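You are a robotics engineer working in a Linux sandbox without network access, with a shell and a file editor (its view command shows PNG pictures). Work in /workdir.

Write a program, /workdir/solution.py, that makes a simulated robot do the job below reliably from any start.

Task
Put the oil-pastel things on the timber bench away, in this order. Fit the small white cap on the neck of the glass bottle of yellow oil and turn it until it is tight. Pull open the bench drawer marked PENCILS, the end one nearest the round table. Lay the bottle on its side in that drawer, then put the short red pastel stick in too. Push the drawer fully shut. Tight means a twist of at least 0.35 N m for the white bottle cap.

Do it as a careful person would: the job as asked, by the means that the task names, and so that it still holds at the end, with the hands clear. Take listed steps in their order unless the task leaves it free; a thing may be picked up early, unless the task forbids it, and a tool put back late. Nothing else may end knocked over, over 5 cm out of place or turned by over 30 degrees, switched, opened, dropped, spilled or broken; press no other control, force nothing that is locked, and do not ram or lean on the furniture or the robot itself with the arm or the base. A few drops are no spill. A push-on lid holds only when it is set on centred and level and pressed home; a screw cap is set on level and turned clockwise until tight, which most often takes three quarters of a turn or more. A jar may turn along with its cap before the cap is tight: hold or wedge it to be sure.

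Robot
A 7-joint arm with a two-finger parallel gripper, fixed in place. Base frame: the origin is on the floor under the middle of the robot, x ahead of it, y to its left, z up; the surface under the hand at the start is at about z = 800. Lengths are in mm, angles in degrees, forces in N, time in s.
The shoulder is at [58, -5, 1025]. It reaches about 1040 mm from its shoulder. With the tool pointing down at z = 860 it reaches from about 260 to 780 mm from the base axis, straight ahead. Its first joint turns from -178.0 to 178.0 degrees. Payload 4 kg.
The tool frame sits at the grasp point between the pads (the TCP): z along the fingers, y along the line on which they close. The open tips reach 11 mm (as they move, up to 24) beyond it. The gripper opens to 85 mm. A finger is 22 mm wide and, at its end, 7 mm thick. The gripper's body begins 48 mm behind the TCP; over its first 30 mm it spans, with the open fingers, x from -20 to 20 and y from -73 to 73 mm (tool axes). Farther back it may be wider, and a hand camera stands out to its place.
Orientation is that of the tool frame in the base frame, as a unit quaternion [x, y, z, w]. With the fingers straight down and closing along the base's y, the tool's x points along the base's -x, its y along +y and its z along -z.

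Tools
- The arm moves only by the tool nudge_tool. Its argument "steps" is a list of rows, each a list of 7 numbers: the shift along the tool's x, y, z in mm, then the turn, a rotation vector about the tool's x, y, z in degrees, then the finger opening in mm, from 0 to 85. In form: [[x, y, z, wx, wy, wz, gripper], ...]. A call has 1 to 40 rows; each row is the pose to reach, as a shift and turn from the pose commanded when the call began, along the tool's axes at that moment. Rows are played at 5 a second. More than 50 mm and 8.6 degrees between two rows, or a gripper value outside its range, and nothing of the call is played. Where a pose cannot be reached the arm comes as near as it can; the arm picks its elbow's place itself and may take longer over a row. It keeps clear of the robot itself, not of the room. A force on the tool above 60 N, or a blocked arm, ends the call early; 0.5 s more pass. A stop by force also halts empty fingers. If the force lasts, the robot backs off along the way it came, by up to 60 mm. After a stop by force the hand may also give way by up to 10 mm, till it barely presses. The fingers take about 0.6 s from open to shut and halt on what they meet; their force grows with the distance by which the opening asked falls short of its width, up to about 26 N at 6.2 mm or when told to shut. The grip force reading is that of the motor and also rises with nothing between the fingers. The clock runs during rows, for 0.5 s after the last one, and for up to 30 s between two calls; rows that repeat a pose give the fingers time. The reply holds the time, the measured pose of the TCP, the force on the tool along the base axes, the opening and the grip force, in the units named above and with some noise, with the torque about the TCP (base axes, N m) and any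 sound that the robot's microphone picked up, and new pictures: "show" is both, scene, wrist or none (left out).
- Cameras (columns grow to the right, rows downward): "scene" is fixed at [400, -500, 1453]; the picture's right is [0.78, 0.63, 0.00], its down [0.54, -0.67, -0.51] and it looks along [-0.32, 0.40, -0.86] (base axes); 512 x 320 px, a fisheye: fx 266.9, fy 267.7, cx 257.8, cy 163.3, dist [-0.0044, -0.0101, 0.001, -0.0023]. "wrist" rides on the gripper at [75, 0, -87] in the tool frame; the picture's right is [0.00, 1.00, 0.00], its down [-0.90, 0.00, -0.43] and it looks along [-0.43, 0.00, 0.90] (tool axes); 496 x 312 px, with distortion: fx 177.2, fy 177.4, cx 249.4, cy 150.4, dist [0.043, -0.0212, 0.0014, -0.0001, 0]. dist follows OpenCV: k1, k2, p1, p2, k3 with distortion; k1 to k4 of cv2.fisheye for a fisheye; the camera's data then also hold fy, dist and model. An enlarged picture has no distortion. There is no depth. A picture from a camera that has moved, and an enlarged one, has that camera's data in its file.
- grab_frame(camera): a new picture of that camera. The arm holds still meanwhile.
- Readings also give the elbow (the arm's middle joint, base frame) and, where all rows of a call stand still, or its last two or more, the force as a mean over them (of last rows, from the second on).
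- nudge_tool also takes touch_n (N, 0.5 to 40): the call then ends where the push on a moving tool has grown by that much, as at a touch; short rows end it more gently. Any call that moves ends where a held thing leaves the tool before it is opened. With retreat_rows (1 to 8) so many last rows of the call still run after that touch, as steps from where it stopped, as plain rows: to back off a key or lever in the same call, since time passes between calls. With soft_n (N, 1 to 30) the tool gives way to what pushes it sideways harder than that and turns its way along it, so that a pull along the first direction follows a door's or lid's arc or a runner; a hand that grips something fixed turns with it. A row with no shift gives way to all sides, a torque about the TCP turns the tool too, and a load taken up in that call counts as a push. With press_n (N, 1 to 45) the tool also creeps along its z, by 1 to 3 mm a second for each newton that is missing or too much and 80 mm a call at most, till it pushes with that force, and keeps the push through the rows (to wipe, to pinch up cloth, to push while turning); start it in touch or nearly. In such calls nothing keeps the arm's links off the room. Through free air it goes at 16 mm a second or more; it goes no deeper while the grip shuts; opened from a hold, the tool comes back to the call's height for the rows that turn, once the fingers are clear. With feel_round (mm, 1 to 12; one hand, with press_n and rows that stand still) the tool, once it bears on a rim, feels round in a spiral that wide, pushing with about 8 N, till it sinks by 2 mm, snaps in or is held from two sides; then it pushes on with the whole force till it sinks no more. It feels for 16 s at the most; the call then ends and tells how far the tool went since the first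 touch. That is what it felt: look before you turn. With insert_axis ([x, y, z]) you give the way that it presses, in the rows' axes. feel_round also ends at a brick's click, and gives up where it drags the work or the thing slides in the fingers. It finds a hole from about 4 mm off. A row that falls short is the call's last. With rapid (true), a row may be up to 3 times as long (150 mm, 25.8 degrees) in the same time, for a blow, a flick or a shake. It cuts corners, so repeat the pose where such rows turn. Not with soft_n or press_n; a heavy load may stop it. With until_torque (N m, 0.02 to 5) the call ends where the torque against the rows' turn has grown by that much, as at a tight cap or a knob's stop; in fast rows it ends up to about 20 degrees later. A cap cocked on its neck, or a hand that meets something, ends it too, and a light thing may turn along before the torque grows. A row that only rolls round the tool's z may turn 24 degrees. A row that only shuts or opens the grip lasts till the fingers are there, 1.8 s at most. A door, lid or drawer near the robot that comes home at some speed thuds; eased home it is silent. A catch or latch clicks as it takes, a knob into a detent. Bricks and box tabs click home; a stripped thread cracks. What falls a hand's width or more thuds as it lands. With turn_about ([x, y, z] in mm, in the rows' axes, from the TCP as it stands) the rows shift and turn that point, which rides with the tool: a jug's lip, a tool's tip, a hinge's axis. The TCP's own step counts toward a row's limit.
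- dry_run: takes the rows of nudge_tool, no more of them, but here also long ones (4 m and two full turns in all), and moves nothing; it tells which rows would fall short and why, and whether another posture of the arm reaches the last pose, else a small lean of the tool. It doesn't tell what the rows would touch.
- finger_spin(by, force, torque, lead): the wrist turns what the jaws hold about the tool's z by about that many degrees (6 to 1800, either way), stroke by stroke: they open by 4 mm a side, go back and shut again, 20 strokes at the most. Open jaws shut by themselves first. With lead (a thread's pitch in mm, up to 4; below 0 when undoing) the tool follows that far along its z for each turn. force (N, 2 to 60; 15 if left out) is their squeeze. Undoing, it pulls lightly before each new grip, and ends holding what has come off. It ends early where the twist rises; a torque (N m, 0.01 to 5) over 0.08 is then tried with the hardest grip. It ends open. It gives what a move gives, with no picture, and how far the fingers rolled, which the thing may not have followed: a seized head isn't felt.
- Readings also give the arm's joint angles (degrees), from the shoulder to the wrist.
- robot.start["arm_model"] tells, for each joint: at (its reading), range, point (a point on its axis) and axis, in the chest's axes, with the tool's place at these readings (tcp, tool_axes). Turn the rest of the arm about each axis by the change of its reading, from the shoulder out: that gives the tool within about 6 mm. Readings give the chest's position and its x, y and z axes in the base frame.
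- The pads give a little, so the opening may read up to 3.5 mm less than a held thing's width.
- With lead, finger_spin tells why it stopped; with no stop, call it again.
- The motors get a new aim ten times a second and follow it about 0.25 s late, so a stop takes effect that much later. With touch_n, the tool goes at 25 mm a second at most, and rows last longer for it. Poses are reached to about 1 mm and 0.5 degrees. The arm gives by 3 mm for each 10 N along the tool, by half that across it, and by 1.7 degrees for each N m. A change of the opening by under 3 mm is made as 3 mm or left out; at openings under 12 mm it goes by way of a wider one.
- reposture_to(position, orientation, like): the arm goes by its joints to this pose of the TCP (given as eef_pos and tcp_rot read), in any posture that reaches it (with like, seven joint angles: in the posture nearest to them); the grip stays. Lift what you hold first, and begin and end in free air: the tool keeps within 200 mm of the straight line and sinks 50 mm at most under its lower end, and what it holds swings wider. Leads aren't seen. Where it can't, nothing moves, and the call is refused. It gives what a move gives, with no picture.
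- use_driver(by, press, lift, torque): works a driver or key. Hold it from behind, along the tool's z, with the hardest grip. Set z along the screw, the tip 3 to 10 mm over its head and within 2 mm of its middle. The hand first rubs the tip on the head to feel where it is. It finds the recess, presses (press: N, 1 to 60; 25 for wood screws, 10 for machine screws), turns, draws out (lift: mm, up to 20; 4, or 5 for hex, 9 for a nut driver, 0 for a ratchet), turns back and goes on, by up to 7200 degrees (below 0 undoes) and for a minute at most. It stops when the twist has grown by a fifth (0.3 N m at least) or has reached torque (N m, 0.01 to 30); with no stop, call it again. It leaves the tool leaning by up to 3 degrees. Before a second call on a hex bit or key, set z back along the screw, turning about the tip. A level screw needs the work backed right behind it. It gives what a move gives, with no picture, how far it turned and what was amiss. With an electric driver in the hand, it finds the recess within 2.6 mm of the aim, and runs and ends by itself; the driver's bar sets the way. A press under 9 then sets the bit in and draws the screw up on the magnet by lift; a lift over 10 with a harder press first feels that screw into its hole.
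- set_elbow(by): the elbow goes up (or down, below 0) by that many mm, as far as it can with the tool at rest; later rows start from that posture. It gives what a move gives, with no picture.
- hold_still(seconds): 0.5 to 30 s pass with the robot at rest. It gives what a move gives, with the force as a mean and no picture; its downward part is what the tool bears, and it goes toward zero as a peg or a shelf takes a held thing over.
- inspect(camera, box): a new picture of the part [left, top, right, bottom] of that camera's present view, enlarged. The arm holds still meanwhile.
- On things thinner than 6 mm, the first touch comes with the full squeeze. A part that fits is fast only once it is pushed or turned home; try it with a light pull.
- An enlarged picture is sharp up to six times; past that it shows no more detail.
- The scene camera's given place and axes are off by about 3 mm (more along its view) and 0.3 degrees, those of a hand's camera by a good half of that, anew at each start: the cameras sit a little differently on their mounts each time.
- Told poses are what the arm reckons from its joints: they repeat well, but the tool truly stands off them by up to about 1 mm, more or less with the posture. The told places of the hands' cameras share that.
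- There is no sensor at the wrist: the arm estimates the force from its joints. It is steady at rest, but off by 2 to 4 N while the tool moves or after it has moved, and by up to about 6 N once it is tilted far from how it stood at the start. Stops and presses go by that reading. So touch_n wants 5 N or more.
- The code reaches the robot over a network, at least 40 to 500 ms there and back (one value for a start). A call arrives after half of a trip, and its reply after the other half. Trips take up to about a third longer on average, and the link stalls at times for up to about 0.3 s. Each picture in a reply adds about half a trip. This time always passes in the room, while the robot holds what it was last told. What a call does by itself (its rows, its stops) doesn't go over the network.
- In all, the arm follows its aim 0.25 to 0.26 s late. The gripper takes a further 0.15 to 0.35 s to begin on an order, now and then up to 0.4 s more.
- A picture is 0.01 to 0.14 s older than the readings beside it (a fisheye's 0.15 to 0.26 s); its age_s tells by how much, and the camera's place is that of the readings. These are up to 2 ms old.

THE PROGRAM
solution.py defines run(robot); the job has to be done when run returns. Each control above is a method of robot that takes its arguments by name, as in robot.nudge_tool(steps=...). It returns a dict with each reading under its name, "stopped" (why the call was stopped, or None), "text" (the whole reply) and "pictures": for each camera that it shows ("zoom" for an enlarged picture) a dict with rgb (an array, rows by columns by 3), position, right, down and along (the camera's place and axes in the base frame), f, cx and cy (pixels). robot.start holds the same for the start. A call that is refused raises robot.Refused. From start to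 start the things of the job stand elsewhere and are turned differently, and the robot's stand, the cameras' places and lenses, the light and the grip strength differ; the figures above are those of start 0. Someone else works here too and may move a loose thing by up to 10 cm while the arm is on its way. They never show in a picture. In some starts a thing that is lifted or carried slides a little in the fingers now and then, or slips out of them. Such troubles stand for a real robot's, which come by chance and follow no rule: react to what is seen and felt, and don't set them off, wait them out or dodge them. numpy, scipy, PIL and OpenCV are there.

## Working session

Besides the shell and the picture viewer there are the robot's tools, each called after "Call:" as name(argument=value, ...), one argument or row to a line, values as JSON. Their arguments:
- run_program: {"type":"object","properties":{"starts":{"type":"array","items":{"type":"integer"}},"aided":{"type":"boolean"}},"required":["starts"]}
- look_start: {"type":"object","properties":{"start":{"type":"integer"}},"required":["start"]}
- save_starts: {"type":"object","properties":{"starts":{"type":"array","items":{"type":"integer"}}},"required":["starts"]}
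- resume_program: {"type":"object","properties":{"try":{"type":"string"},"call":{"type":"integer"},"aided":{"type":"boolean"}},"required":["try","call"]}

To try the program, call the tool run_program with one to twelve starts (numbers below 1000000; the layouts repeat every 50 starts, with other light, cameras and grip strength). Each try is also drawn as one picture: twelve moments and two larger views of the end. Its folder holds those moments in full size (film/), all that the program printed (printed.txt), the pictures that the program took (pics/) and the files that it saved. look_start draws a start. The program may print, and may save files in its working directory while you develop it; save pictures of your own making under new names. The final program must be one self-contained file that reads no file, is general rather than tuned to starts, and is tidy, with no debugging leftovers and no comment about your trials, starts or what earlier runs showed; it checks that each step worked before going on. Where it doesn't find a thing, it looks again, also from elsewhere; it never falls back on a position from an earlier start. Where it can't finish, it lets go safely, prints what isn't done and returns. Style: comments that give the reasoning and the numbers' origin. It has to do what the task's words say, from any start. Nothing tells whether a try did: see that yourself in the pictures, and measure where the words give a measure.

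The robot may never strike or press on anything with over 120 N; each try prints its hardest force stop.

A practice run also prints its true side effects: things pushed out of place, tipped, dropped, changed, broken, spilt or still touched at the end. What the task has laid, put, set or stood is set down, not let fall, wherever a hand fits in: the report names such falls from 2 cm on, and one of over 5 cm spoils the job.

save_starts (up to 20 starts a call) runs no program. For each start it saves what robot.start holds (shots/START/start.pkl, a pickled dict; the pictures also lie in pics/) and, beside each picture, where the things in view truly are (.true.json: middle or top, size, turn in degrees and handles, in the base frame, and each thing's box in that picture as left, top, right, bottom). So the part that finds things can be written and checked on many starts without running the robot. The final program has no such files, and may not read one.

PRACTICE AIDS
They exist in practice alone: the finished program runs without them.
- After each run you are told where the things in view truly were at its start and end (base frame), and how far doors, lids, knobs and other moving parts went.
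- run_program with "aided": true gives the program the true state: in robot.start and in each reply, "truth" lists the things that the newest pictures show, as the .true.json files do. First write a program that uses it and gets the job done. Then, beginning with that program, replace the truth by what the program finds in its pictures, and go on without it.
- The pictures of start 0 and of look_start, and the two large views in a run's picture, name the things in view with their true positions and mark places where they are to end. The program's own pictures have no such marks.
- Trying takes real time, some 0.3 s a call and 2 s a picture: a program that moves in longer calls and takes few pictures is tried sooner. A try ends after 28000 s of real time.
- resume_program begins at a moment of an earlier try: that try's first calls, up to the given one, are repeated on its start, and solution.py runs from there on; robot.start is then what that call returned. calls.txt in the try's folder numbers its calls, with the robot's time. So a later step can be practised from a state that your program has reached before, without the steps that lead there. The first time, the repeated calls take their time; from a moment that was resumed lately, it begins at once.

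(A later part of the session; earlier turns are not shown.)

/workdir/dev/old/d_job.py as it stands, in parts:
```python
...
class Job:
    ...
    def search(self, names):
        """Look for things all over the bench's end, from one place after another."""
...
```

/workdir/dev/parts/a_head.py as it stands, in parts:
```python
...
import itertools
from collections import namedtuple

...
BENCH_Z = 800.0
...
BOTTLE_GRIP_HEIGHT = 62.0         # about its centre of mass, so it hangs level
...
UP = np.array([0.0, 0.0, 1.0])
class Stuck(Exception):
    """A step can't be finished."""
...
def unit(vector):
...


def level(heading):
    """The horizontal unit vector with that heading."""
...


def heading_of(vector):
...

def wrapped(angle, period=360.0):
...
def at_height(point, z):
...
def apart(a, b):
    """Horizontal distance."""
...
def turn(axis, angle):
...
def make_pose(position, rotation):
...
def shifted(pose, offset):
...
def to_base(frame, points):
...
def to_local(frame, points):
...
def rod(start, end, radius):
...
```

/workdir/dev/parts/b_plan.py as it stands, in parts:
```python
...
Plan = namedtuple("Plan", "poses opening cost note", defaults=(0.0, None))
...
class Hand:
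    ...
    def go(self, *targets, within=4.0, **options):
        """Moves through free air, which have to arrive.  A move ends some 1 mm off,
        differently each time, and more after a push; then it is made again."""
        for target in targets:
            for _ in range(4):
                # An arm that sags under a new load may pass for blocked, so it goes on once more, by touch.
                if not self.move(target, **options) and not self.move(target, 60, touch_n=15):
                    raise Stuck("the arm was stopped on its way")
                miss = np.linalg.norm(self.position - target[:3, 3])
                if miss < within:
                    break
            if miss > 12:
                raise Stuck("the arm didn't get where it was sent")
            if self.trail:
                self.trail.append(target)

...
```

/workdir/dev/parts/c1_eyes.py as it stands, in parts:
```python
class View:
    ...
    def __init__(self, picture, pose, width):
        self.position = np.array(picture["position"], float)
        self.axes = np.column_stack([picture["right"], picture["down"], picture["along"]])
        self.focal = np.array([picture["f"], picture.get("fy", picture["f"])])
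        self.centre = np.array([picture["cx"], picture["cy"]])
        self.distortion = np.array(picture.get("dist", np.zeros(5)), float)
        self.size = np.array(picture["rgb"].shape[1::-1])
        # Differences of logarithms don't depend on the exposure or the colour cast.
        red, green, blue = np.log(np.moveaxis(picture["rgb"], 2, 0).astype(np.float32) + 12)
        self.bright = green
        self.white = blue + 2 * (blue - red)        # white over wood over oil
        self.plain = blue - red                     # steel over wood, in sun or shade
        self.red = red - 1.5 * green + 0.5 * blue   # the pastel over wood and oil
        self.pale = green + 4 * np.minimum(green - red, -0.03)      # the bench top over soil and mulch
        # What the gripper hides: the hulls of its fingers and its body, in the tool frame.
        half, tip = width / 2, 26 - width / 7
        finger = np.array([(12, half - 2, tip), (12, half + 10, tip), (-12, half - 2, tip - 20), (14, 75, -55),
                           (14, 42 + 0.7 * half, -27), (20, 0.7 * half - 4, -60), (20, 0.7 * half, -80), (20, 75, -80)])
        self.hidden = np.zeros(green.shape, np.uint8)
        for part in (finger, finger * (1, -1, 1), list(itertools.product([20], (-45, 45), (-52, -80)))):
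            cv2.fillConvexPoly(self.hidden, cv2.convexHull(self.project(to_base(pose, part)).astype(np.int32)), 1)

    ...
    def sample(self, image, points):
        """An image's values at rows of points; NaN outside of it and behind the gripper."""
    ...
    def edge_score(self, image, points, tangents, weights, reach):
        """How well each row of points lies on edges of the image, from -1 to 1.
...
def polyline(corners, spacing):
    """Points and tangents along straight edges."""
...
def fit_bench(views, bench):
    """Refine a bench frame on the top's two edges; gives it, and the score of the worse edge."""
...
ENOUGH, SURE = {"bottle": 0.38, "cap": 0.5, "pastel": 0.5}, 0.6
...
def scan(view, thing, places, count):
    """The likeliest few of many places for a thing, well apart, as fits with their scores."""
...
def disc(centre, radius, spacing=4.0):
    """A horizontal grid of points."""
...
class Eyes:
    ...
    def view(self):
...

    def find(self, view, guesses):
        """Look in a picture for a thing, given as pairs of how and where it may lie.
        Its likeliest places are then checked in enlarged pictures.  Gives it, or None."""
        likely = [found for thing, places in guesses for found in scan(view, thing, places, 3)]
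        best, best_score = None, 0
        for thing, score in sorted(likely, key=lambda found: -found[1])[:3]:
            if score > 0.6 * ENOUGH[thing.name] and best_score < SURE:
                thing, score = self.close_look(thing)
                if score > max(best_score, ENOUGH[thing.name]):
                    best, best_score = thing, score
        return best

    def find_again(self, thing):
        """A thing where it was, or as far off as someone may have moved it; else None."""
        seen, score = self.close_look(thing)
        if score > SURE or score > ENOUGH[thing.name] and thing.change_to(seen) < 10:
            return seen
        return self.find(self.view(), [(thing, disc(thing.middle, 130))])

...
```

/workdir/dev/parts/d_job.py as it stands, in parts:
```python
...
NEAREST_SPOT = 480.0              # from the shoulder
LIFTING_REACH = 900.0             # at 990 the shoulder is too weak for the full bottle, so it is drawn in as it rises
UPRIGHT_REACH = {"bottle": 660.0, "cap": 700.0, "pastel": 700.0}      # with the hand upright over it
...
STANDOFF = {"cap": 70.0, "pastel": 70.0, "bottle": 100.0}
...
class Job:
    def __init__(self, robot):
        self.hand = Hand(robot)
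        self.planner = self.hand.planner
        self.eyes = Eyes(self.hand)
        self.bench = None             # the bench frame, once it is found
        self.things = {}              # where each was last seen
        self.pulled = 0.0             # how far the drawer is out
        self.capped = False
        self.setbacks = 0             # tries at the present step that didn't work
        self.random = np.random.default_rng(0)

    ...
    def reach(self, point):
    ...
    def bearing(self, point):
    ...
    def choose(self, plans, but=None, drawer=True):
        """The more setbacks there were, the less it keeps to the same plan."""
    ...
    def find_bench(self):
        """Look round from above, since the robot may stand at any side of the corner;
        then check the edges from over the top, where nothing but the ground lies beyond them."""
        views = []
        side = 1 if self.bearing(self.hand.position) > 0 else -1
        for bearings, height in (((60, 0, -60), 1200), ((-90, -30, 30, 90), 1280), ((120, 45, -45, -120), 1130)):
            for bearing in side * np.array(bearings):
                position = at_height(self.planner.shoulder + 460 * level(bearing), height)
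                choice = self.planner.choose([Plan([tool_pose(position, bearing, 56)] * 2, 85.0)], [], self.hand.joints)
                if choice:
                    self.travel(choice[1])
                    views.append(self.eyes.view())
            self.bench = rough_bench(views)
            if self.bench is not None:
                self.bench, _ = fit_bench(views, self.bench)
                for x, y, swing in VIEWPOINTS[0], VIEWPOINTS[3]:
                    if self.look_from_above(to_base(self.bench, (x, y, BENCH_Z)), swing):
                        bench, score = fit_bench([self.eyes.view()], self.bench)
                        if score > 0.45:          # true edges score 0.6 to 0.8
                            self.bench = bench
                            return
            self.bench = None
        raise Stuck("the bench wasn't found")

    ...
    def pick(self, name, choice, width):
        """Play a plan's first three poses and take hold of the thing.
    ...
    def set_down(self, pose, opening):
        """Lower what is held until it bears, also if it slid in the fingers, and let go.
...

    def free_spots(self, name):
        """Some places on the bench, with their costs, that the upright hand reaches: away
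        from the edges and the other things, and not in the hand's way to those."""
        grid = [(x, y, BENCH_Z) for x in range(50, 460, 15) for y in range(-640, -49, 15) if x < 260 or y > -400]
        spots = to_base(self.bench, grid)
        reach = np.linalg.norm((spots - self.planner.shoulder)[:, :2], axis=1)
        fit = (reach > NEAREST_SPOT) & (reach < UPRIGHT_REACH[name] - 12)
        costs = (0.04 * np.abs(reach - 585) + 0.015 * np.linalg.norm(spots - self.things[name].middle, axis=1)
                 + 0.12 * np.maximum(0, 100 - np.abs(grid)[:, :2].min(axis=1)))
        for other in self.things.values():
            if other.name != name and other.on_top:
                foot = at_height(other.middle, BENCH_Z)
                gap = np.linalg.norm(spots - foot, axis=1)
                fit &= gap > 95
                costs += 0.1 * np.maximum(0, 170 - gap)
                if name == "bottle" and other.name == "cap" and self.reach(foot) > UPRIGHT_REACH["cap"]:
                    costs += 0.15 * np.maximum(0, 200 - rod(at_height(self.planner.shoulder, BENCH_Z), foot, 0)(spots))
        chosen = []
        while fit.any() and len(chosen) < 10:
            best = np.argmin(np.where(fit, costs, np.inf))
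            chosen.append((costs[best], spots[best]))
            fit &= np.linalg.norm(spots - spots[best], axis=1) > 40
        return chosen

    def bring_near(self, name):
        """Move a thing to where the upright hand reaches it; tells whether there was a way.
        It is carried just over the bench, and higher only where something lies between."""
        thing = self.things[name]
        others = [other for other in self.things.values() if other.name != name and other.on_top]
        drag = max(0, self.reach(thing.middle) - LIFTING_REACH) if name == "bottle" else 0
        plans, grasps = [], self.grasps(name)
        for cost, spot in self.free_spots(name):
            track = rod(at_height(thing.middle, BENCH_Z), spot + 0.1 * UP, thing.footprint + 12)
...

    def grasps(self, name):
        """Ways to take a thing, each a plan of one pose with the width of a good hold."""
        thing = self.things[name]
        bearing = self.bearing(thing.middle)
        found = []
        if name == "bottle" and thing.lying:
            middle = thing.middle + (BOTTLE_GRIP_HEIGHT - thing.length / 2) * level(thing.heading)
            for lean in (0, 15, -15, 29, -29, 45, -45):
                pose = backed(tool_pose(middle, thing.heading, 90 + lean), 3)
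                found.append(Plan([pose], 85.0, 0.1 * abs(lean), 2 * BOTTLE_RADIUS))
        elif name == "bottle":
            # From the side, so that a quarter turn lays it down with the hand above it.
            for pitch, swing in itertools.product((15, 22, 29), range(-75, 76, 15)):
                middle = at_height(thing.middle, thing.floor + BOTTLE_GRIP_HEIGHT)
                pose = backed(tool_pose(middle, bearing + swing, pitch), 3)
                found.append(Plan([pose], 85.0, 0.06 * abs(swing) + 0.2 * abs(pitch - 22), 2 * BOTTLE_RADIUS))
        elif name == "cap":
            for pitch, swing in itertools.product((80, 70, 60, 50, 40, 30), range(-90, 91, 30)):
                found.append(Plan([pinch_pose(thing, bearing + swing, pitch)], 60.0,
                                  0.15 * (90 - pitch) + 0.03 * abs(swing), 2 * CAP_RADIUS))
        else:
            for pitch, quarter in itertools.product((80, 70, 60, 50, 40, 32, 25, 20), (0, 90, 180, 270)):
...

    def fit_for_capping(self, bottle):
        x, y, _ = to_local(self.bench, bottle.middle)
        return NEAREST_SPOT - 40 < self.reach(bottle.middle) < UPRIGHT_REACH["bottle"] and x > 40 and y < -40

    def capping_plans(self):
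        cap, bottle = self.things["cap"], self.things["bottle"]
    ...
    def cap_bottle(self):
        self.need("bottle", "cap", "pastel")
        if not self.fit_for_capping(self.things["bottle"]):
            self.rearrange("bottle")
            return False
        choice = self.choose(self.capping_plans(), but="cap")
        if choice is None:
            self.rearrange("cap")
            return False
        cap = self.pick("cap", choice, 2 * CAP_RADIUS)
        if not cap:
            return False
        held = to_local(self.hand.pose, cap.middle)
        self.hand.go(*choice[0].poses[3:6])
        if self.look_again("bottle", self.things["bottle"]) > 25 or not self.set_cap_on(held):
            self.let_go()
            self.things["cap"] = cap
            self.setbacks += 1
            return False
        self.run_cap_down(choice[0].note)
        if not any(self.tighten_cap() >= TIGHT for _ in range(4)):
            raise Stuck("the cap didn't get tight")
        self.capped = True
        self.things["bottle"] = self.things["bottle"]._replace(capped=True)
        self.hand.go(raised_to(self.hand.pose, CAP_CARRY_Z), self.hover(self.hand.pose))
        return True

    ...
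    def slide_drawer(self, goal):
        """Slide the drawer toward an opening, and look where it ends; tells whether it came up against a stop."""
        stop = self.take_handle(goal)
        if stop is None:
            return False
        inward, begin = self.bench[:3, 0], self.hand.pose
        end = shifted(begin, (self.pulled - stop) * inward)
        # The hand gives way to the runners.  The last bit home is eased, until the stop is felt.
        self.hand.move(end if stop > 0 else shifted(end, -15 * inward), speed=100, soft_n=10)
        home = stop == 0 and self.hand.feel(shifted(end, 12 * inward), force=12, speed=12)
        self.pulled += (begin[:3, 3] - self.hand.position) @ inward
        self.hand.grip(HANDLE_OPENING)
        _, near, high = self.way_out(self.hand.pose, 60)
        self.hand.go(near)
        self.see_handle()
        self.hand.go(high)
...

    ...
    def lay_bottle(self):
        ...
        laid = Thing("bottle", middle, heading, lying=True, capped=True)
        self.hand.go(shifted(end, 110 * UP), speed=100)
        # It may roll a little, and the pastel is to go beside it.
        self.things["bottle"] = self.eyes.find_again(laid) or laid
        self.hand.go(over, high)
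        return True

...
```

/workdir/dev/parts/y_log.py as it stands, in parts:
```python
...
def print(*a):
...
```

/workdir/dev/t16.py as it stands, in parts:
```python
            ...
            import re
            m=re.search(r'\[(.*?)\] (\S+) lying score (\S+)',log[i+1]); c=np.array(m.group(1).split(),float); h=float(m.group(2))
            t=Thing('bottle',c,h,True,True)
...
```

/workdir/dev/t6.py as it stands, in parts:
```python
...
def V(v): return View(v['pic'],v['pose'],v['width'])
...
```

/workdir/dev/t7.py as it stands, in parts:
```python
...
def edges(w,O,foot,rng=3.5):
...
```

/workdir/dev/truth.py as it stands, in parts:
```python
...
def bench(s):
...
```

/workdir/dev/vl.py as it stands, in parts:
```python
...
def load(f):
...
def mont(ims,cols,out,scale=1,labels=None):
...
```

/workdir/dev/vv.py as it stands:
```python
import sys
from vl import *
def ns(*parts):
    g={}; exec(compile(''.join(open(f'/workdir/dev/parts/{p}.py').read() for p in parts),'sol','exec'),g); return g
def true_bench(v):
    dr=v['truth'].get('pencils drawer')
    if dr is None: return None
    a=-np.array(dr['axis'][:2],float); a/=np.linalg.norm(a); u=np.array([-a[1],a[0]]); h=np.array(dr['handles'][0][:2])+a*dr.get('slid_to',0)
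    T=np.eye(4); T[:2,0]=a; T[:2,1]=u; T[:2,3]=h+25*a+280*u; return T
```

View /workdir/view/m.png

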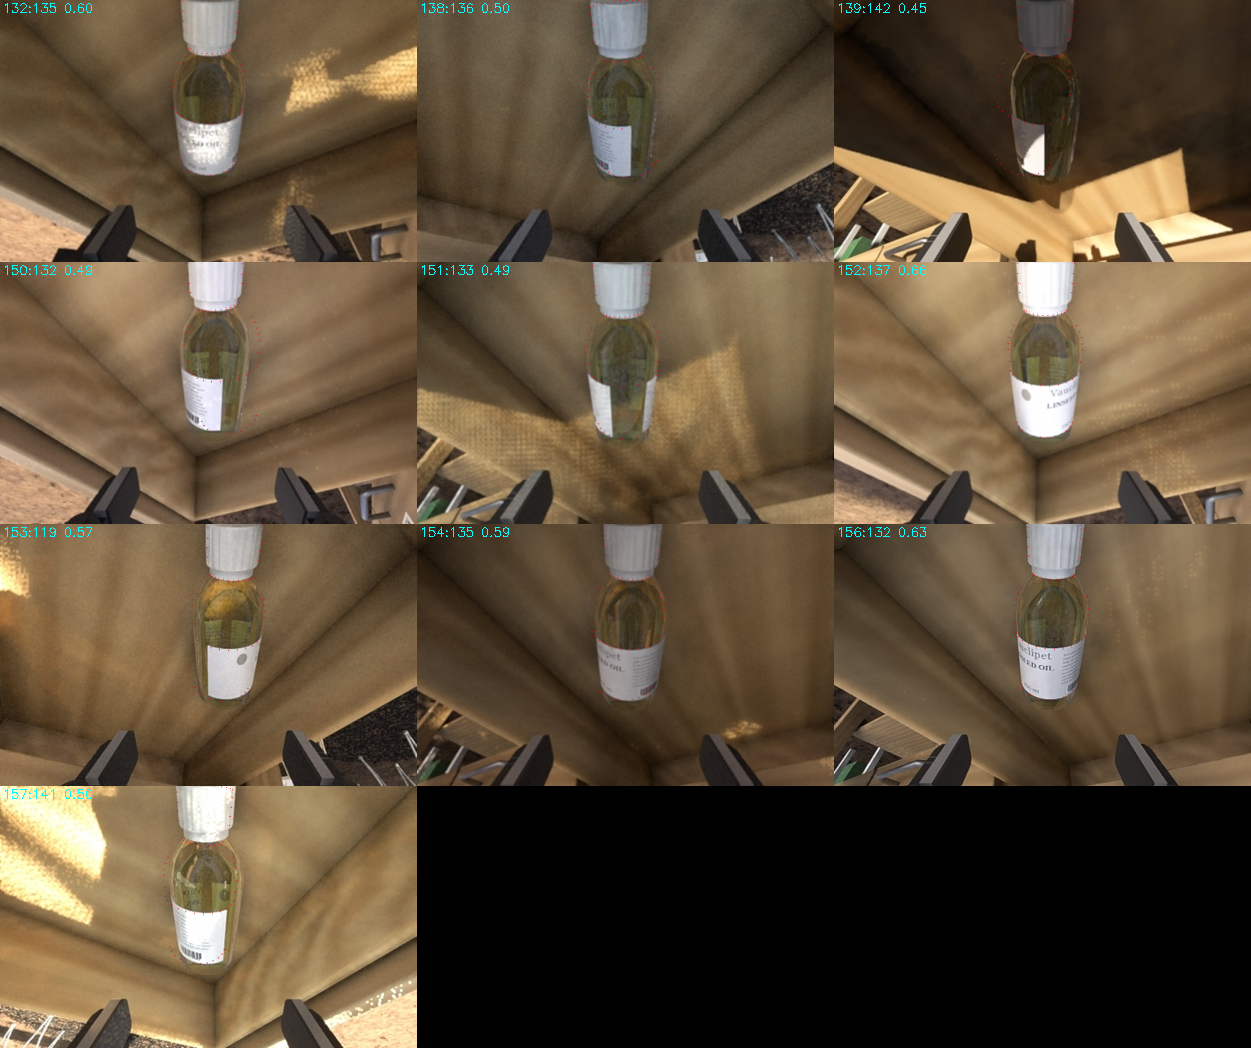

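```bash
cd /workdir/dev; cat fake.py fk.sh; cat parts/x_shim.py | head -70
```

```text
"""Offline kinematic stand-in for the robot, to test the planner on all layouts."""
import sys,pickle,time,numpy as np
sys.path.insert(0,'/workdir/dev')
import truth as TR
src=''.join(open(f'/workdir/dev/parts/{p}.py').read() for p in ('a_head','b_plan','c0_thing','d_job'))
exec(compile(src,'sol','exec'))
class World: pass
W=World()
class Eyes:
    def __init__(s,r): pass
    def view(s): return None
    def find_bench(s,p): return W.bench
    def search_bench(s,b,names,capped,known): return {n:W.things[n] for n in names}
    def find_near(s,t,b): return t
    def held_cap(s,p): return np.zeros(3)
    def find_handle(s,b,e): return e
class Fake:
    class Refused(Exception): pass
    def __init__(s,st):
        s.start=st; s.pl=Planner(st); s.q=np.array(st['joint angles']); s.t=0; s.minc=99; s.minj=99; s.w=85; s.calls=0
    def reply(s,stopped=None):
        P=s.pl.forward(s.q[None])[0][0]; s.calls+=1
        return {'eef_pos':P[:3,3].tolist(),'tcp_rot':Rotation.from_matrix(P[:3,:3]).as_quat().tolist(),'joint angles':s.q.tolist(),'grip_width':s.w,'stopped':stopped,'moment':[0,0,.45],'force':[0,0,0]}
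    def check(s):
        j=W.job
        ob=[] if j.bench is None else j.obstacles(drawer=sys._getframe(4).f_code.co_name not in('slide_drawer','take_handle'))[:5]
        c=s.pl.clearance(s.q[None],ob,j.hand.opening)[0]; jr=s.pl.joint_room(s.q)
        if c<0 or jr<1: print('   !!',[sys._getframe(i).f_code.co_name for i in range(3,7)],round(c),np.round(s.q))
        s.minc=min(s.minc,c); s.minj=min(s.minj,jr)
    def nudge_tool(s,steps,**kw):
        P=s.pl.forward(s.q[None])[0][0]; caller=sys._getframe(3).f_code.co_name
        steps=np.array(steps); d=np.diff(np.vstack([np.zeros(7),steps]),axis=0)
        assert len(steps)<=40,len(steps)
        assert np.linalg.norm(d[:,:3],axis=1).max()<50 and (np.linalg.norm(d[:,3:6],axis=1).max()<8.6 or abs(d[:,:5]).max()==0)
        stop=None
        if 'touch_n' in kw and caller in('set_down','slide_drawer','set_cap_on'):
            L=np.linalg.norm(steps[-1,:3]); steps=steps[np.linalg.norm(steps[:,:3],axis=1)<=L-11]; stop='touch'
        for r in steps:
            T=P@make_pose(r[:3],Rotation.from_rotvec(r[3:6],degrees=True).as_matrix())
            q,e=s.pl.solve(T[None],s.q[None],8); s.q=q[0]; s.check(); s.t+=.2
        g=W.job.hand.opening; s.t+=.8
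        if g==0:
            f=sys._getframe(3)
            if caller=='pick': s.w=f.f_locals['width']
            elif caller=='take_handle': s.w=10
        else: s.w=g
        return s.reply(stop)
    def reposture_to(s,position,orientation,like):
        s.t+=abs(np.array(like)-s.q).max()/20; s.q=np.array(like); return s.reply()
_choose=Planner.choose
def choose(self,plans,*a,**k):
    t=time.time(); r=_choose(self,plans,*a,**k); n=sys._getframe(2).f_code.co_name
    if n not in('run','look_from_above'):
        nm=sys._getframe(2).f_locals.get('name','')
        W.log.append(f"{n[:10]}{nm and ':'+nm}({len(plans)},{time.time()-t:.1f}s)"+('=None' if r is None else f'c{r[0].cost:.0f}'))
    return r
Planner.choose=choose
_init=Job.__init__
def init(self,r): _init(self,r); W.job=self
Job.__init__=init
def setup(s,rng=None):
    th=TR.truth(s); h,u,v=TR.bench(s)
    W.bench=make_pose([*(h+25*v+280*u),0],np.array([[*v,0],[*u,0],[0,0,1]]).T)
    b=th['linseed oil bottle']; p=th['dark red pastel']
    W.things={'bottle':Thing('bottle',at_height(b['centre'],871.5)),'cap':Thing('cap',to_base(W.bench,(130,-97,811))),'pastel':Thing('pastel',np.array(p['centre']),p['yaw']+90,True)}
    if rng is not None:
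        while True:
            T={'bottle':Thing('bottle',to_base(W.bench,(rng.uniform(30,490),rng.uniform(-400,-22),871.5))),'cap':Thing('cap',to_base(W.bench,(130+rng.uniform(-70,70),-97+rng.uniform(-70,70),811))),
               'pastel':Thing('pastel',to_base(W.bench,(rng.uniform(30,380),rng.uniform(-580,-100),806)),rng.uniform(0,180),True)}
            if all(apart(t.middle,(60,0))<995 for t in T.values()) and all(apart(a.middle,b.middle)>75 for a,b in itertools.combinations(T.values(),2)): break
        W.things=T
    W.log=[]
if __name__=='__main__':
    a=sys.argv[1:]; rng=None
    for s in map(int,a):
        setup(s%50,np.random.default_rng(s) if s>=50 else None); r=Fake(pickle.load(open(f'/workdir/shots/{s%50}/start.pkl','rb'))); t=time.time()
        run(r); print(s,f'sim {r.t:.0f}s calls {r.calls} cpu {time.time()-t:.0f} minc {r.minc:.0f} minj {r.minj:.0f} ',' '.join(W.log),flush=True)
#!/bin/bash
# fk.sh A B : run fake on A..B in two halves
export OMP_NUM_THREADS=1; M=$(( ($1+$2)/2 ))
(python /workdir/dev/fake.py $(seq $1 $M | awk '$1%50<40') > /tmp/a.txt 2>&1 &  python /workdir/dev/fake.py $(seq $((M+1)) $2 | awk '$1%50<40') > /tmp/b.txt 2>&1; wait)
cat /tmp/a.txt /tmp/b.txt | sed -E 's/\(([0-9]+),[0-9.]+s\)/(\1)/g; s/bring_near:/B:/g; s/cap_bottle/cap/g; s/handle_cho/H/g; s/shut_drawe/sh/g; s/lay_bottle/lay/g; s/put_pastel/pas/g; s/ Not done.*//' | cut -c1-260


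# ================= DEV: truth eyes
import pickle, sys, time
NAMES = {"bottle": "linseed oil bottle", "cap": "white bottle cap", "pastel": "dark red pastel"}
def _proj(pic, P):
    P = np.atleast_2d(P) - pic['position']
    x, y, z = P @ pic['right'], P @ pic['down'], P @ pic['along']
    a, b = x / z, y / z
    d = pic.get('dist')
    if d is not None:
        r2 = np.minimum(a * a + b * b, 3); k = 1 + d[0] * r2 + d[1] * r2 * r2
        a, b = a * k, b * k
    return np.column_stack([pic['cx'] + pic['f'] * a, pic['cy'] + pic.get('fy', pic['f']) * b]), z
class Eyes:
    def __init__(s, robot):
        s.r = robot; s.T = {}; s.note(robot.start); s.n = 0
    def note(s, o):
        t = o.get('truth') or []
        if isinstance(t, dict): t = t.get('things', [])
        s.now = {k['name']: k for k in t}
        s.T.update(s.now)
    def keep(s, tag, pic, **kw):
        s.n += 1
        pic = dict(pic); pic['rgb'] = cv2.imencode('.png', pic['rgb'])[1]
        pickle.dump(dict(tag=tag, pic=pic, truth=dict(s.T), now=list(s.now), pose=JOB[0].hand.pose, width=JOB[0].hand.width, pulled=JOB[0].pulled,
                         capped=JOB[0].capped, **kw), open(f'v{s.n:03d}_{tag}.pkl', 'wb'))
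    def view(s, tag='survey', **kw):
        o = s.r.grab_frame(camera='wrist'); s.note(o); s.pic = o['pictures']['wrist']; s.keep(tag, s.pic, **kw)
        return s.pic
    def zoom(s, tag, P, size, **kw):
        c, z = _proj(s.pic, P); c = c[0]; w = np.clip(s.pic['f'] * size / z[0], 83, 496); h = w * 312 / 496
        if z[0] < 0: return
        x0 = np.clip(c[0] - w / 2, 0, 496 - w); y0 = np.clip(c[1] - h / 2, 0, 312 - h)
        o = s.r.inspect(camera='wrist', box=[int(x0), int(y0), int(x0 + w), int(y0 + h)]); s.note(o); s.keep(tag, o['pictures']['zoom'], **kw)
    def thing(s, name, capped):
        t = s.T.get(NAMES[name])
        if t is None: return None
        c = np.array(t['centre'], float)
        if name == 'pastel': return Thing(name, c, t['yaw'] + 90, True)
        if t['tilt'] > 20: print('TILTED', t)
        if name == 'bottle' and t['tilt'] > 60: return Thing(name, c, JOB[0].things['bottle'].heading if 'bottle' in JOB[0].things else 0, True, capped)
        if name == 'bottle': return Thing(name, at_height(c, 800 + (147 if capped else 143) / 2), capped=capped)
        return Thing(name, c)
    def find_bench(s, pics):
        dr = s.T.get('pencils drawer')
        if dr is None: return None
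        h = np.array(dr['handles'][0][:2]); v = -np.array(dr['axis'][:2]); v /= np.linalg.norm(v); u = np.array([-v[1], v[0]])
        return make_pose([*(h + 25 * v + 280 * u), 0], np.array([[*v, 0], [*u, 0], [0, 0, 1]]).T)
    def search_bench(s, bench, names, capped, known):
        s.view('search'); out = {}; now = set(s.now)
        for n in sorted(names):
            if NAMES[n] in now:
                out[n] = s.thing(n, capped); s.zoom('far_' + n, out[n].middle, 300 if n == 'bottle' else 160)
        return out
    def find_near(s, thing, bench):
        s.view('near_' + thing.name, expect=tuple(thing))
        if NAMES[thing.name] not in s.now: print('NOT IN VIEW', thing.name); return None
        t = s.thing(thing.name, thing.capped)
        if thing.change_to(t) > 4: print('MOVED', thing, '->', t)
        s.zoom('zoom_' + thing.name, t.middle, 300 if thing.name == 'bottle' else 150, expect=tuple(thing))
        return t
    def held_cap(s, pose):
        s.view('held'); t = s.T[NAMES['cap']]; s.zoom('heldzoom', np.array(t['centre']), 120)
        off = to_local(pose, t['centre']); print('held cap', off, t)
        return off
    def find_handle(s, bench, expected):
        s.view('handle', expect=expected); s.zoom('handlezoom', expected, 260, expect=expected)
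        return np.array(s.T['pencils drawer']['handles'][0], float)
```

```bash
cd /workdir; sed -n '/^45 /,/^107 /p' runs/029_start139/log.txt | grep -v "turn_step" | sed -E 's/ j \[.*\]//; s/<cap_bottle//; s/mean force.*//' | cut -c1-190 | head -60; cd dev; cat > t17.py <<'E'
from t6 import *
from vl import *
ims=[];labs=[]
for n in (9,22):
    v=load(f'/workdir/runs/029_start166/v{n:03d}_find_bench.pkl'); w=V(v)
    ims+= [v['pic']['rgb'], np.clip((w.pale-np.percentile(w.pale,2))/np.ptp(np.percentile(w.pale,[2,98]))*255,0,255).astype(np.uint8)]
mont(ims,2,'/workdir/view/m.png',1)
E
python t17.py
```

```text
45 t76 go p [621.4, -154.7, 995.3] F [0.0, -0.3, -1.9] M [0.03, 0.06, -0.04] w 33.9 28.1 
46 t79 go p [703.0, -5.3, 994.3] F [0.2, 0.2, 0.0] M [-0.06, -0.04, -0.02] w 33.9 27.4 
47 PIC zoom<close_look<find_again<look_again
  LOOK bottle [721.1   0.9 871.8] 30  score 0.55 change 18.3 
48 PIC view<find_again<look_again
49 PIC zoom<close_look<find<find_again<look_again
  LOOK bottle [721.6   1.1 870.5] 30  score 0.56 change 2.0 
!! again bottle [704.4  -6.4 872.5] [721.6   1.1 870.5]
50 t80 go<set_cap_on p [722.7, 1.6, 982.8] F [1.4, -1.1, 0.1] M [0.17, -0.03, -0.13] w 33.9 28.0 
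51 PIC zoom<cap_and_neck<set_cap_on
  CAPNECK (array([722.2,   1. , 969.8]), array([721.6,   1.4, 942.6])) from [721.9   0.8 966.7] [721.6   1.1 870.5] [None, None]
52 t82 go<settle<set_cap_on p [722.1, 1.6, 971.2] F [0.0, 0.2, -1.3] M [-0.07, -0.18, -0.11] w 33.9 26.9 
53 t85 feel<set_cap_on p [721.2, 1.8, 949.2] F [0.9, -0.5, -1.0] M [0.11, 0.12, 0.07] w 33.9 28.3 stopped in row 12: the force on the tool changed by as much as was asked; the commanded pose
54 t86 press<run_cap_down p [721.3, 1.8, 949.2] F [-2.1, -0.4, 11.1] M [0.06, 0.32, 0.05] w 33.9 27.8
55 t94 twist<run_cap_down p [725.0, 0.6, 946.9] F [4.4, -1.9, 9.1] M [-0.11, -0.34, -0.05] w 33.9 27.9 
56 t96 press<run_cap_down p [722.2, 1.5, 946.4] F [2.4, -1.4, 1.3] M [0.03, -0.04, -0.02] w 33.9 28.0
57 t98 grip<run_cap_down p [721.9, 1.6, 944.8] F [0.5, -0.3, -2.0] M [0.1, -0.08, -0.2] w 85.0 0.1
58 t101 go<tighten_cap p [721.7, 1.8, 916.4] F [-0.4, -0.4, -0.6] M [0.11, -0.17, -0.06] w 85.0 0.0 
63 t108 go<settle<tighten_cap p [721.6, 1.0, 910.1] F [0.6, -0.6, 0.1] M [0.14, 0.15, 0.02] w 85.0 0.0 
64 t110 feel<tighten_cap p [722.0, 1.0, 898.8] F [-1.0, -0.4, 1.3] M [-0.06, -0.14, -0.06] w 85.0 0.1 stopped in row 8: the force on the tool changed by as much as was asked; the commanded p
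80 t137 go<tighten_cap p [721.9, 1.2, 927.7] F [0.6, -1.5, -1.9] M [0.21, 0.06, 0.07] w 85.0 0.1 
!! torque 0.34
81 t140 go<tighten_cap p [721.8, 1.6, 916.2] F [0.9, -0.9, -0.5] M [0.08, 0.0, -0.06] w 85.0 0.1 
86 t147 go<settle<tighten_cap p [721.9, 0.7, 910.1] F [-0.2, 0.9, 0.4] M [-0.12, -0.14, 0.03] w 85.0 0.1 
87 t150 feel<tighten_cap p [721.8, 1.5, 898.3] F [-0.5, -1.7, 0.6] M [0.2, -0.08, -0.06] w 85.0 0.1 stopped in row 7: the force on the tool changed by as much as was asked; the commanded pos
103 t176 go<tighten_cap p [722.2, 0.8, 926.9] F [0.5, -0.9, -1.2] M [0.09, 0.06, -0.08] w 85.0 0.0 
  TORQUE 0.5
104 t177 go p [721.8, 0.6, 995.6] F [-0.4, 0.7, -1.9] M [-0.12, -0.04, -0.06] w 85.0 0.1 
105 t178 go p [693.8, 0.7, 1020.4] F [0.2, -0.4, 0.5] M [0.05, -0.15, -0.1] w 85.0 0.0 
106 t182 reposture<travel<travel<take_handle<slide_drawer<open_drawer p [650.6, -113.0, 1091.8] F [1.2, 1.3, -0.4] M [-0.11, 0.11, 0.15] w 85.0 0.1 
107 t184 reposture<travel<travel<take_handle<slide_drawer<open_drawer p [575.3, -405.7, 1019.9] F [-0.2, 0.9, -0.4] M [-0.21, 0.02, 0.28] w 85.0 0.1 
```

View /workdir/view/m.png

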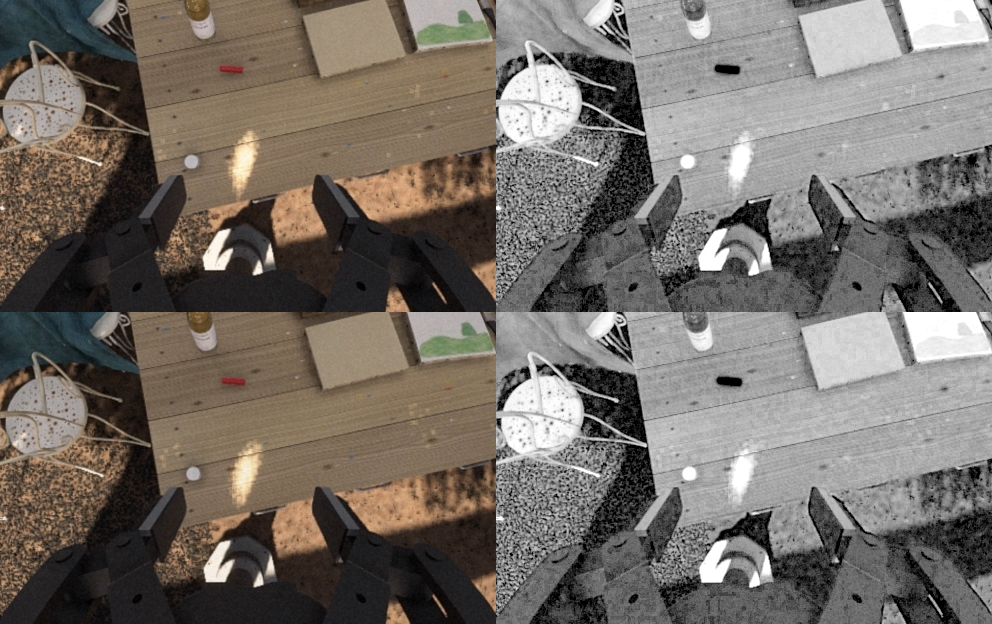

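```bash
cd /workdir; sed -n '/^20 /,/^34 /p' runs/029_start139/log.txt | sed -E 's/ j \[.*\]//; s/<rearrange<cap_bottle//; s/mean force.*//' | cut -c1-150; cd dev; cat > t18.py <<'E'
from t6 import *
from vl import *
import re
rng=np.random.default_rng(0)
def score(w,bench,chans):
    out=[]
    for points,tangents in [polyline([(700, 0, BENCH_Z), (0, 0, BENCH_Z)], 10), polyline([(0, 0, BENCH_Z), (0, -900, BENCH_Z)], 10)]:
        P=to_base(bench,[points]); T=tangents[None]@bench[:3,:3].T
        wt=np.isfinite(w.sample(w.pale,P)[0])+1e-6
        out.append([wt.sum()*w.edge_score(c,P,T,wt,6)[0]/max(wt.sum(),20) for c in chans])
    return np.array(out)
rows=[]
for d in sorted(glob.glob('/workdir/runs/02[679]_*')):
    log=open(d+'/log.txt').read().split('\n')
    fs=[i for i,l in enumerate(log) if 'PIC view<find_bench' in l and 'BENCH' in log[i+1]]
    i=fs[1]; n=int(log[i].split()[0]); v=load(f'{d}/v{n:03d}_find_bench.pkl'); w=V(v)
    m=re.search(r'\[(.*?)\] (\S+)',log[i+1]); b=make_pose([*map(float,m.group(1).split()),0],turn('z',float(m.group(2))))
    r,gr,bl=np.log(np.moveaxis(v['pic']['rgb'],2,0).astype(np.float32)+12)
    hue=np.minimum(gr-r,-0.03)
    chans=[w.pale, gr+8*hue, 0.5*gr+6*hue]
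    good=score(w,b,chans).min(axis=0)
    bad=[]
    for k in range(6):
        off=rng.uniform(70,250)*level(rng.uniform(0,360))
        bb,s=fit_bench([w],b@make_pose(off,turn('z',rng.uniform(-20,20))))
        if np.linalg.norm(bb[:2,3]-b[:2,3])>25: bad.append(s)
    print(d[-3:],np.round(good,2),'wrong max %.2f'%max(bad,default=0))
E
python t18.py
```

```text
20 t36 go<pick<bring_near p [773.6, -10.1, 882.2] F [-1.3, -0.6, -1.2] M [-0.3, -0.21, 0.37] w 85.0 0.1 
21 PIC zoom<close_look<find_again<look_again<pick<bring_near
  LOOK bottle [828.3 -11.  870. ] 0  score 0.62 change 0.8 
22 t39 feel<pick<bring_near p [824.7, -10.7, 861.7] F [-1.7, -0.5, -0.4] M [-0.27, -0.16, 0.38] w 85.0 0.0 
23 t40 go<settle<pick<bring_near p [824.4, -10.9, 862.1] F [-0.6, 0.1, -2.5] M [-0.2, -0.38, 0.39] w 85.0 0.1 
24 t41 grip<pick<bring_near p [824.7, -11.1, 862.7] F [-1.1, -0.8, -2.3] M [-0.23, -0.34, 0.34] w 57.3 28.0
25 t42 go<bring_near p [824.0, -10.8, 875.6] F [-1.2, -0.2, -4.9] M [-0.18, -0.18, 0.3] w 57.3 27.3 
26 t45 go<bring_near p [703.3, -7.9, 880.4] F [3.9, 1.6, -0.1] M [-0.05, -0.28, 0.3] w 56.6 27.7 
27 t46 feel<set_down<bring_near p [702.8, -8.1, 880.4] F [0.4, 0.9, -0.5] M [-0.26, -0.08, 0.28] w 56.6 28.0 stopped in row 3: the force on the tool c
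28 t48 feel<set_down<bring_near p [703.2, -7.9, 880.3] F [-0.2, 0.3, -1.1] M [-0.13, -0.22, 0.28] w 56.6 27.9 stopped in row 5: the force on the tool 
29 t49 grip<set_down<bring_near p [703.0, -8.0, 879.9] F [-0.3, 1.2, -1.3] M [-0.09, -0.1, 0.17] w 85.0 0.1
30 t51 go<bring_near p [621.0, -53.0, 901.9] F [0.5, 0.9, -1.2] M [-0.21, 0.02, 0.22] w 85.0 0.0 
31 t53 go<bring_near p [621.1, -53.6, 1020.4] F [-0.1, 1.2, -0.8] M [-0.31, -0.06, 0.11] w 85.0 0.1 
32 t59 reposture<travel<travel<pick<cap_bottle p [699.6, -380.1, 1104.1] F [0.5, -1.2, -1.6] M [-0.13, 0.0, 0.29] w 85.0 0.0 
33 t63 reposture<travel<travel<pick<cap_bottle p [620.9, -154.7, 1019.8] F [-0.1, -0.7, 0.0] M [0.11, -0.08, 0.03] w 85.0 0.1 
34 t64 grip<pick<cap_bottle p [621.0, -154.7, 1019.8] F [0.1, -0.8, 0.0] M [0.12, -0.06, 0.02] w 60.1 0.1
126 [0.63 0.58 0.48] wrong max 0.21
127 [0.73 0.66 0.55] wrong max 0.09
116 [0.76 0.75 0.63] wrong max 0.17
126 [0.59 0.53 0.45] wrong max 0.15
128 [0.82 0.83 0.75] wrong max 0.13
129 [0.66 0.73 0.65] wrong max 0.45
130 [0.77 0.76 0.66] wrong max 0.07
131 [0.76 0.77 0.7 ] wrong max 0.51
132 [0.78 0.8  0.71] wrong max 0.15
133 [0.7  0.69 0.57] wrong max 0.41
134 [0.67 0.68 0.61] wrong max 0.47
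135 [0.76 0.75 0.64] wrong max 0.36
136 [0.75 0.69 0.58] wrong max 0.19
137 [0.72 0.69 0.56] wrong max 0.15
132 [0.78 0.8  0.71] wrong max 0.07
138 [0.8  0.8  0.69] wrong max 0.12
139 [0.83 0.85 0.77] wrong max 0.15
150 [0.81 0.82 0.73] wrong max 0.10
151 [0.69 0.7  0.61] wrong max 0.11
152 [0.65 0.64 0.55] wrong max 0.12
153 [0.71 0.65 0.54] wrong max 0.16
154 [0.65 0.67 0.58] wrong max 0.41
155 [0.82 0.86 0.8 ] wrong max 0.41
156 [0.8  0.79 0.68] wrong max 0.19
157 [0.48 0.44 0.39] wrong max 0.25
166 [0.44 0.54 0.47] wrong max 0.32
```

```bash
cd /workdir; python - <<'E'
p='dev/parts/d_job.py'; s=open(p).read()
def rep(a,b):
    global s
    assert s.count(a)==1,(s.count(a),a); s=s.replace(a,b)
# bench
rep('''        for bearings, height in (((60, 0, -60), 1200), ((-90, -30, 30, 90), 1280), ((120, 45, -45, -120), 1130)):
''','''        # True edges mostly score 0.6 to 0.8, but only 0.4 with the top in shade and the soil in the sun.
        for bearings, height, enough in (((60, 0, -60), 1200, 0.5), ((-90, -30, 30, 90), 1280, 0.4),
                                         ((120, 45, -45, -120), 1130, 0.28)):
''')
rep('''                        if score > 0.45:          # true edges score 0.6 to 0.8
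''','''                        if score > enough:
''')
# grasps
rep('''    def grasps(self, name):
        """Ways to take a thing, each a plan of one pose with the width of a good hold."""''',
'''    def grasps(self, name, height=BOTTLE_GRIP_HEIGHT):
        """Ways to take a thing, each a plan of one pose with the width of a good hold.
        A standing bottle is taken at that height over its foot."""''')
rep('''at_height(thing.middle, thing.floor + BOTTLE_GRIP_HEIGHT)''','''at_height(thing.middle, thing.floor + height)''')
a=s.index('    def bring_near(self'); b=s.index('    def grasps(self')
s=s[:a]+'''    def moving_plans(self, name):
        """A thing is carried just over the bench, and higher only where something lies between."""
        thing = self.things[name]
        foot = at_height(thing.middle, BENCH_Z)
        others = [other for other in self.things.values() if other.name != name and other.on_top]
        drag = max(0, self.reach(foot) - LIFTING_REACH) if name == "bottle" else 0
        plans, grasps = [], self.grasps(name, LOW_GRIP_HEIGHT)
        for cost, spot in self.free_spots(name):
            track = rod(foot, spot, thing.footprint + 12)
            crossed = {other.name for other in others if track(at_height(other.middle, BENCH_Z)) < other.footprint}
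            if crossed and drag > 0:
                continue
            lift = 36.0 if crossed else 14.0
            for grasp, swing in itertools.product(grasps, (0, -30, 30)):
                begin = grasp.poses[0]
                rotation = turn("z", wrapped(self.bearing(spot) - self.bearing(foot)) + swing)
                end = make_pose(spot + rotation @ (begin[:3, 3] - foot), rotation @ begin[:3, :3])
                way_in, way_out = self.way_in(begin, STANDOFF[name]), self.way_out(end, STANDOFF[name])
                if "bottle" in crossed:
                    carry, extra = way_in[1::-1] + way_out[:0:-1], 40
                else:
                    lifted, over = shifted(begin, lift * UP + drag * unit(spot - foot)), shifted(end, lift * UP)
                    carry, extra = [lifted, lifted, over, over], 0.5 * lift
                plans.append(Plan(way_in + carry + way_out, grasp.opening,
                                  cost + grasp.cost + 0.05 * abs(swing) + extra, (grasp.note, spot)))
        return plans

    def bring_near(self, name):
        """Move a thing to where the upright hand reaches it; tells whether there was a way."""
        choice = self.choose(self.moving_plans(name), but=name)
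        if choice is None:
            return False
        plan = choice[0]
        width, spot = plan.note
        thing = self.pick(name, choice, width)
        if thing:
            begin, lifted, *way, end, back, high = plan.poses[2:]
            self.hand.go(shifted(self.hand.pose, (lifted - begin)[:3, 3]), speed=60, within=8)
            self.hand.go(*way, speed=110, spin=25, within=8)
            self.set_down(end, plan.opening)
            self.things[name] = thing._replace(middle=at_height(spot, thing.middle[2]),
                                               heading=thing.heading + heading_of(end[:3, 1]) - heading_of(begin[:3, 1]))
            self.moves[name] += 1
            self.hand.go(back, speed=120)
            self.hand.go(high)
        return True

    def rearrange(self, name):
        """Move a thing to a better place.  Where there is no way, or that hasn't helped, another may be in the way."""
        wanted = self.things[name]
        done = self.moves if self.well_placed(wanted) else {**self.moves, name: 0}
        on_top = [thing for thing in self.things.values() if thing.on_top]
        on_top.sort(key=lambda thing: (done.get(thing.name, 0), apart(thing.middle, wanted.middle)))
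        if not any(self.bring_near(thing.name) for thing in on_top):
            raise Stuck(f"the {name} is out of reach")

'''+s[b:]
rep('''    def fit_for_capping(self, bottle):
        x, y, _ = to_local(self.bench, bottle.middle)
        return NEAREST_SPOT - 40 < self.reach(bottle.middle) < UPRIGHT_REACH["bottle"] and x > 40 and y < -40

''','')
rep('self.fit_for_capping(self.things["bottle"])','self.well_placed(self.things["bottle"])')
rep('''    def free_spots(self, name):''','''    def well_placed(self, thing):
        """Within the upright hand's reach, and off the bench's edges."""
        x, y, _ = to_local(self.bench, thing.middle)
        return NEAREST_SPOT - 40 < self.reach(thing.middle) < UPRIGHT_REACH[thing.name] and x > 40 and y < -40

    def free_spots(self, name):''')
rep('''        fit = (reach > NEAREST_SPOT) & (reach < UPRIGHT_REACH[name] - 12)
        costs = (0.04 * np.abs(reach - 585) + 0.015 * np.linalg.norm(spots - self.things[name].middle, axis=1)
''','''        way = np.linalg.norm(spots - at_height(self.things[name].middle, BENCH_Z), axis=1)
        fit = (reach > NEAREST_SPOT) & (reach < UPRIGHT_REACH[name] - 12) & (way > 25 + 50 * self.moves[name])
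        costs = (0.04 * np.abs(reach - 585) + 0.015 * way
''')
rep('''        self.setbacks = 0
        for _ in range(12):''','''        self.setbacks, self.moves = 0, Counter()
        for _ in range(15):''')
rep('''        self.random = np''','''        self.moves = Counter()        # how often each thing was moved to make way for that step
        self.random = np''')
rep('''LIFTING_REACH =''','''LOW_GRIP_HEIGHT = 38.0            # held so low, the open bottle can't be tripped by its foot rubbing on the bench
LIFTING_REACH =''')
rep('''shifted(end, 12 * inward), force=12''','''shifted(end, 25 * inward), force=12''')
rep('''        self.hand.go(shifted(end, 110 * UP), speed=100)
        # It may roll a little, and the pastel is to go beside it.
        self.things["bottle"] = self.eyes.find_again(laid) or laid
        self.hand.go(over, high)
''','''        self.hand.go(over, speed=120)
        # It may roll a little, and the pastel is to go beside it.
        self.things["bottle"] = self.eyes.find_again(laid) or laid
        self.hand.go(high)
''')
open(p,'w').write(s)
p='dev/parts/a_head.py'; s=open(p).read()
rep('import namedtuple','import Counter, namedtuple')
open(p,'w').write(s)
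p='dev/parts/b_plan.py'; s=open(p).read()
rep('''        for target in targets:
            for _ in range(4):
''','''        for target in targets:
            if self.trail and target is self.trail[-1]:
                continue
            for _ in range(4):
''')
open(p,'w').write(s)
p='dev/parts/c1_eyes.py'; s=open(p).read()
rep('green + 4 * np.minimum(green - red, -0.03)','green + 6 * np.minimum(green - red, -0.03)')
rep('''    def find(self, view, guesses):
        """Look in a picture for a thing, given as pairs of how and where it may lie.
        Its likeliest places are then checked in enlarged pictures.  Gives it, or None."""
        likely = [found for thing, places in guesses for found in scan(view, thing, places, 3)]
        best, best_score = None, 0
''','''    def find(self, view, guesses, best=None, best_score=0):
        """Look in a picture for a thing, given as pairs of how and where it may lie.  Its likeliest
        places are then checked in enlarged pictures.  Gives it, or else the best that was known."""
        likely = [found for thing, places in guesses for found in scan(view, thing, places, 3)]
''')
rep('''        return self.find(self.view(), [(thing, disc(thing.middle, 130))])''',
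'''        return self.find(self.view(), [(thing, disc(thing.middle, 130))], seen if score > ENOUGH[thing.name] else None, score)''')
open(p,'w').write(s)
E
cat dev/truth.py | head -40
```

```text
import pickle, json, numpy as np, os
def truth(s):
    th={}
    for c in ('scene','wrist'):
        for t in json.load(open(f'/workdir/shots/{s}/pics/000_{c}.true.json'))['things']:
            th.setdefault(t['name'],t)
    return th
def bench(s):
    dr=truth(s)['pencils drawer']
    h=np.array(dr['handles'][0][:2]); v=-np.array(dr['axis'][:2]); v/=np.linalg.norm(v)
    u=np.array([-v[1],v[0]])   # toward the table end
    return h,u,v
if __name__=='__main__':
  for s in range(40):
    th=truth(s); h,u,v=bench(s); d=pickle.load(open(f'shots/{s}/start.pkl','rb'))
    f=lambda p:(int(round((np.array(p[:2])-h)@u)),int(round((np.array(p[:2])-h)@v)))
    r=lambda p:int(np.hypot(p[0]-60,p[1]))
    b=th['linseed oil bottle']['centre'];p=th['dark red pastel']['centre'];c=th.get('white bottle cap')
    print(s,'yaw',round(np.degrees(np.arctan2(v[1],v[0]))),'base',f([0,0]),'sh',f([60,0]),'hr',r(h),'| bottle',f(b),r(b),'| pastel',f(p),r(p),'| cap',c and (f(c['centre']),r(c['centre'])), 'cam',f(d['pictures']['scene']['position']),d['pictures']['scene']['position'][2])
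```

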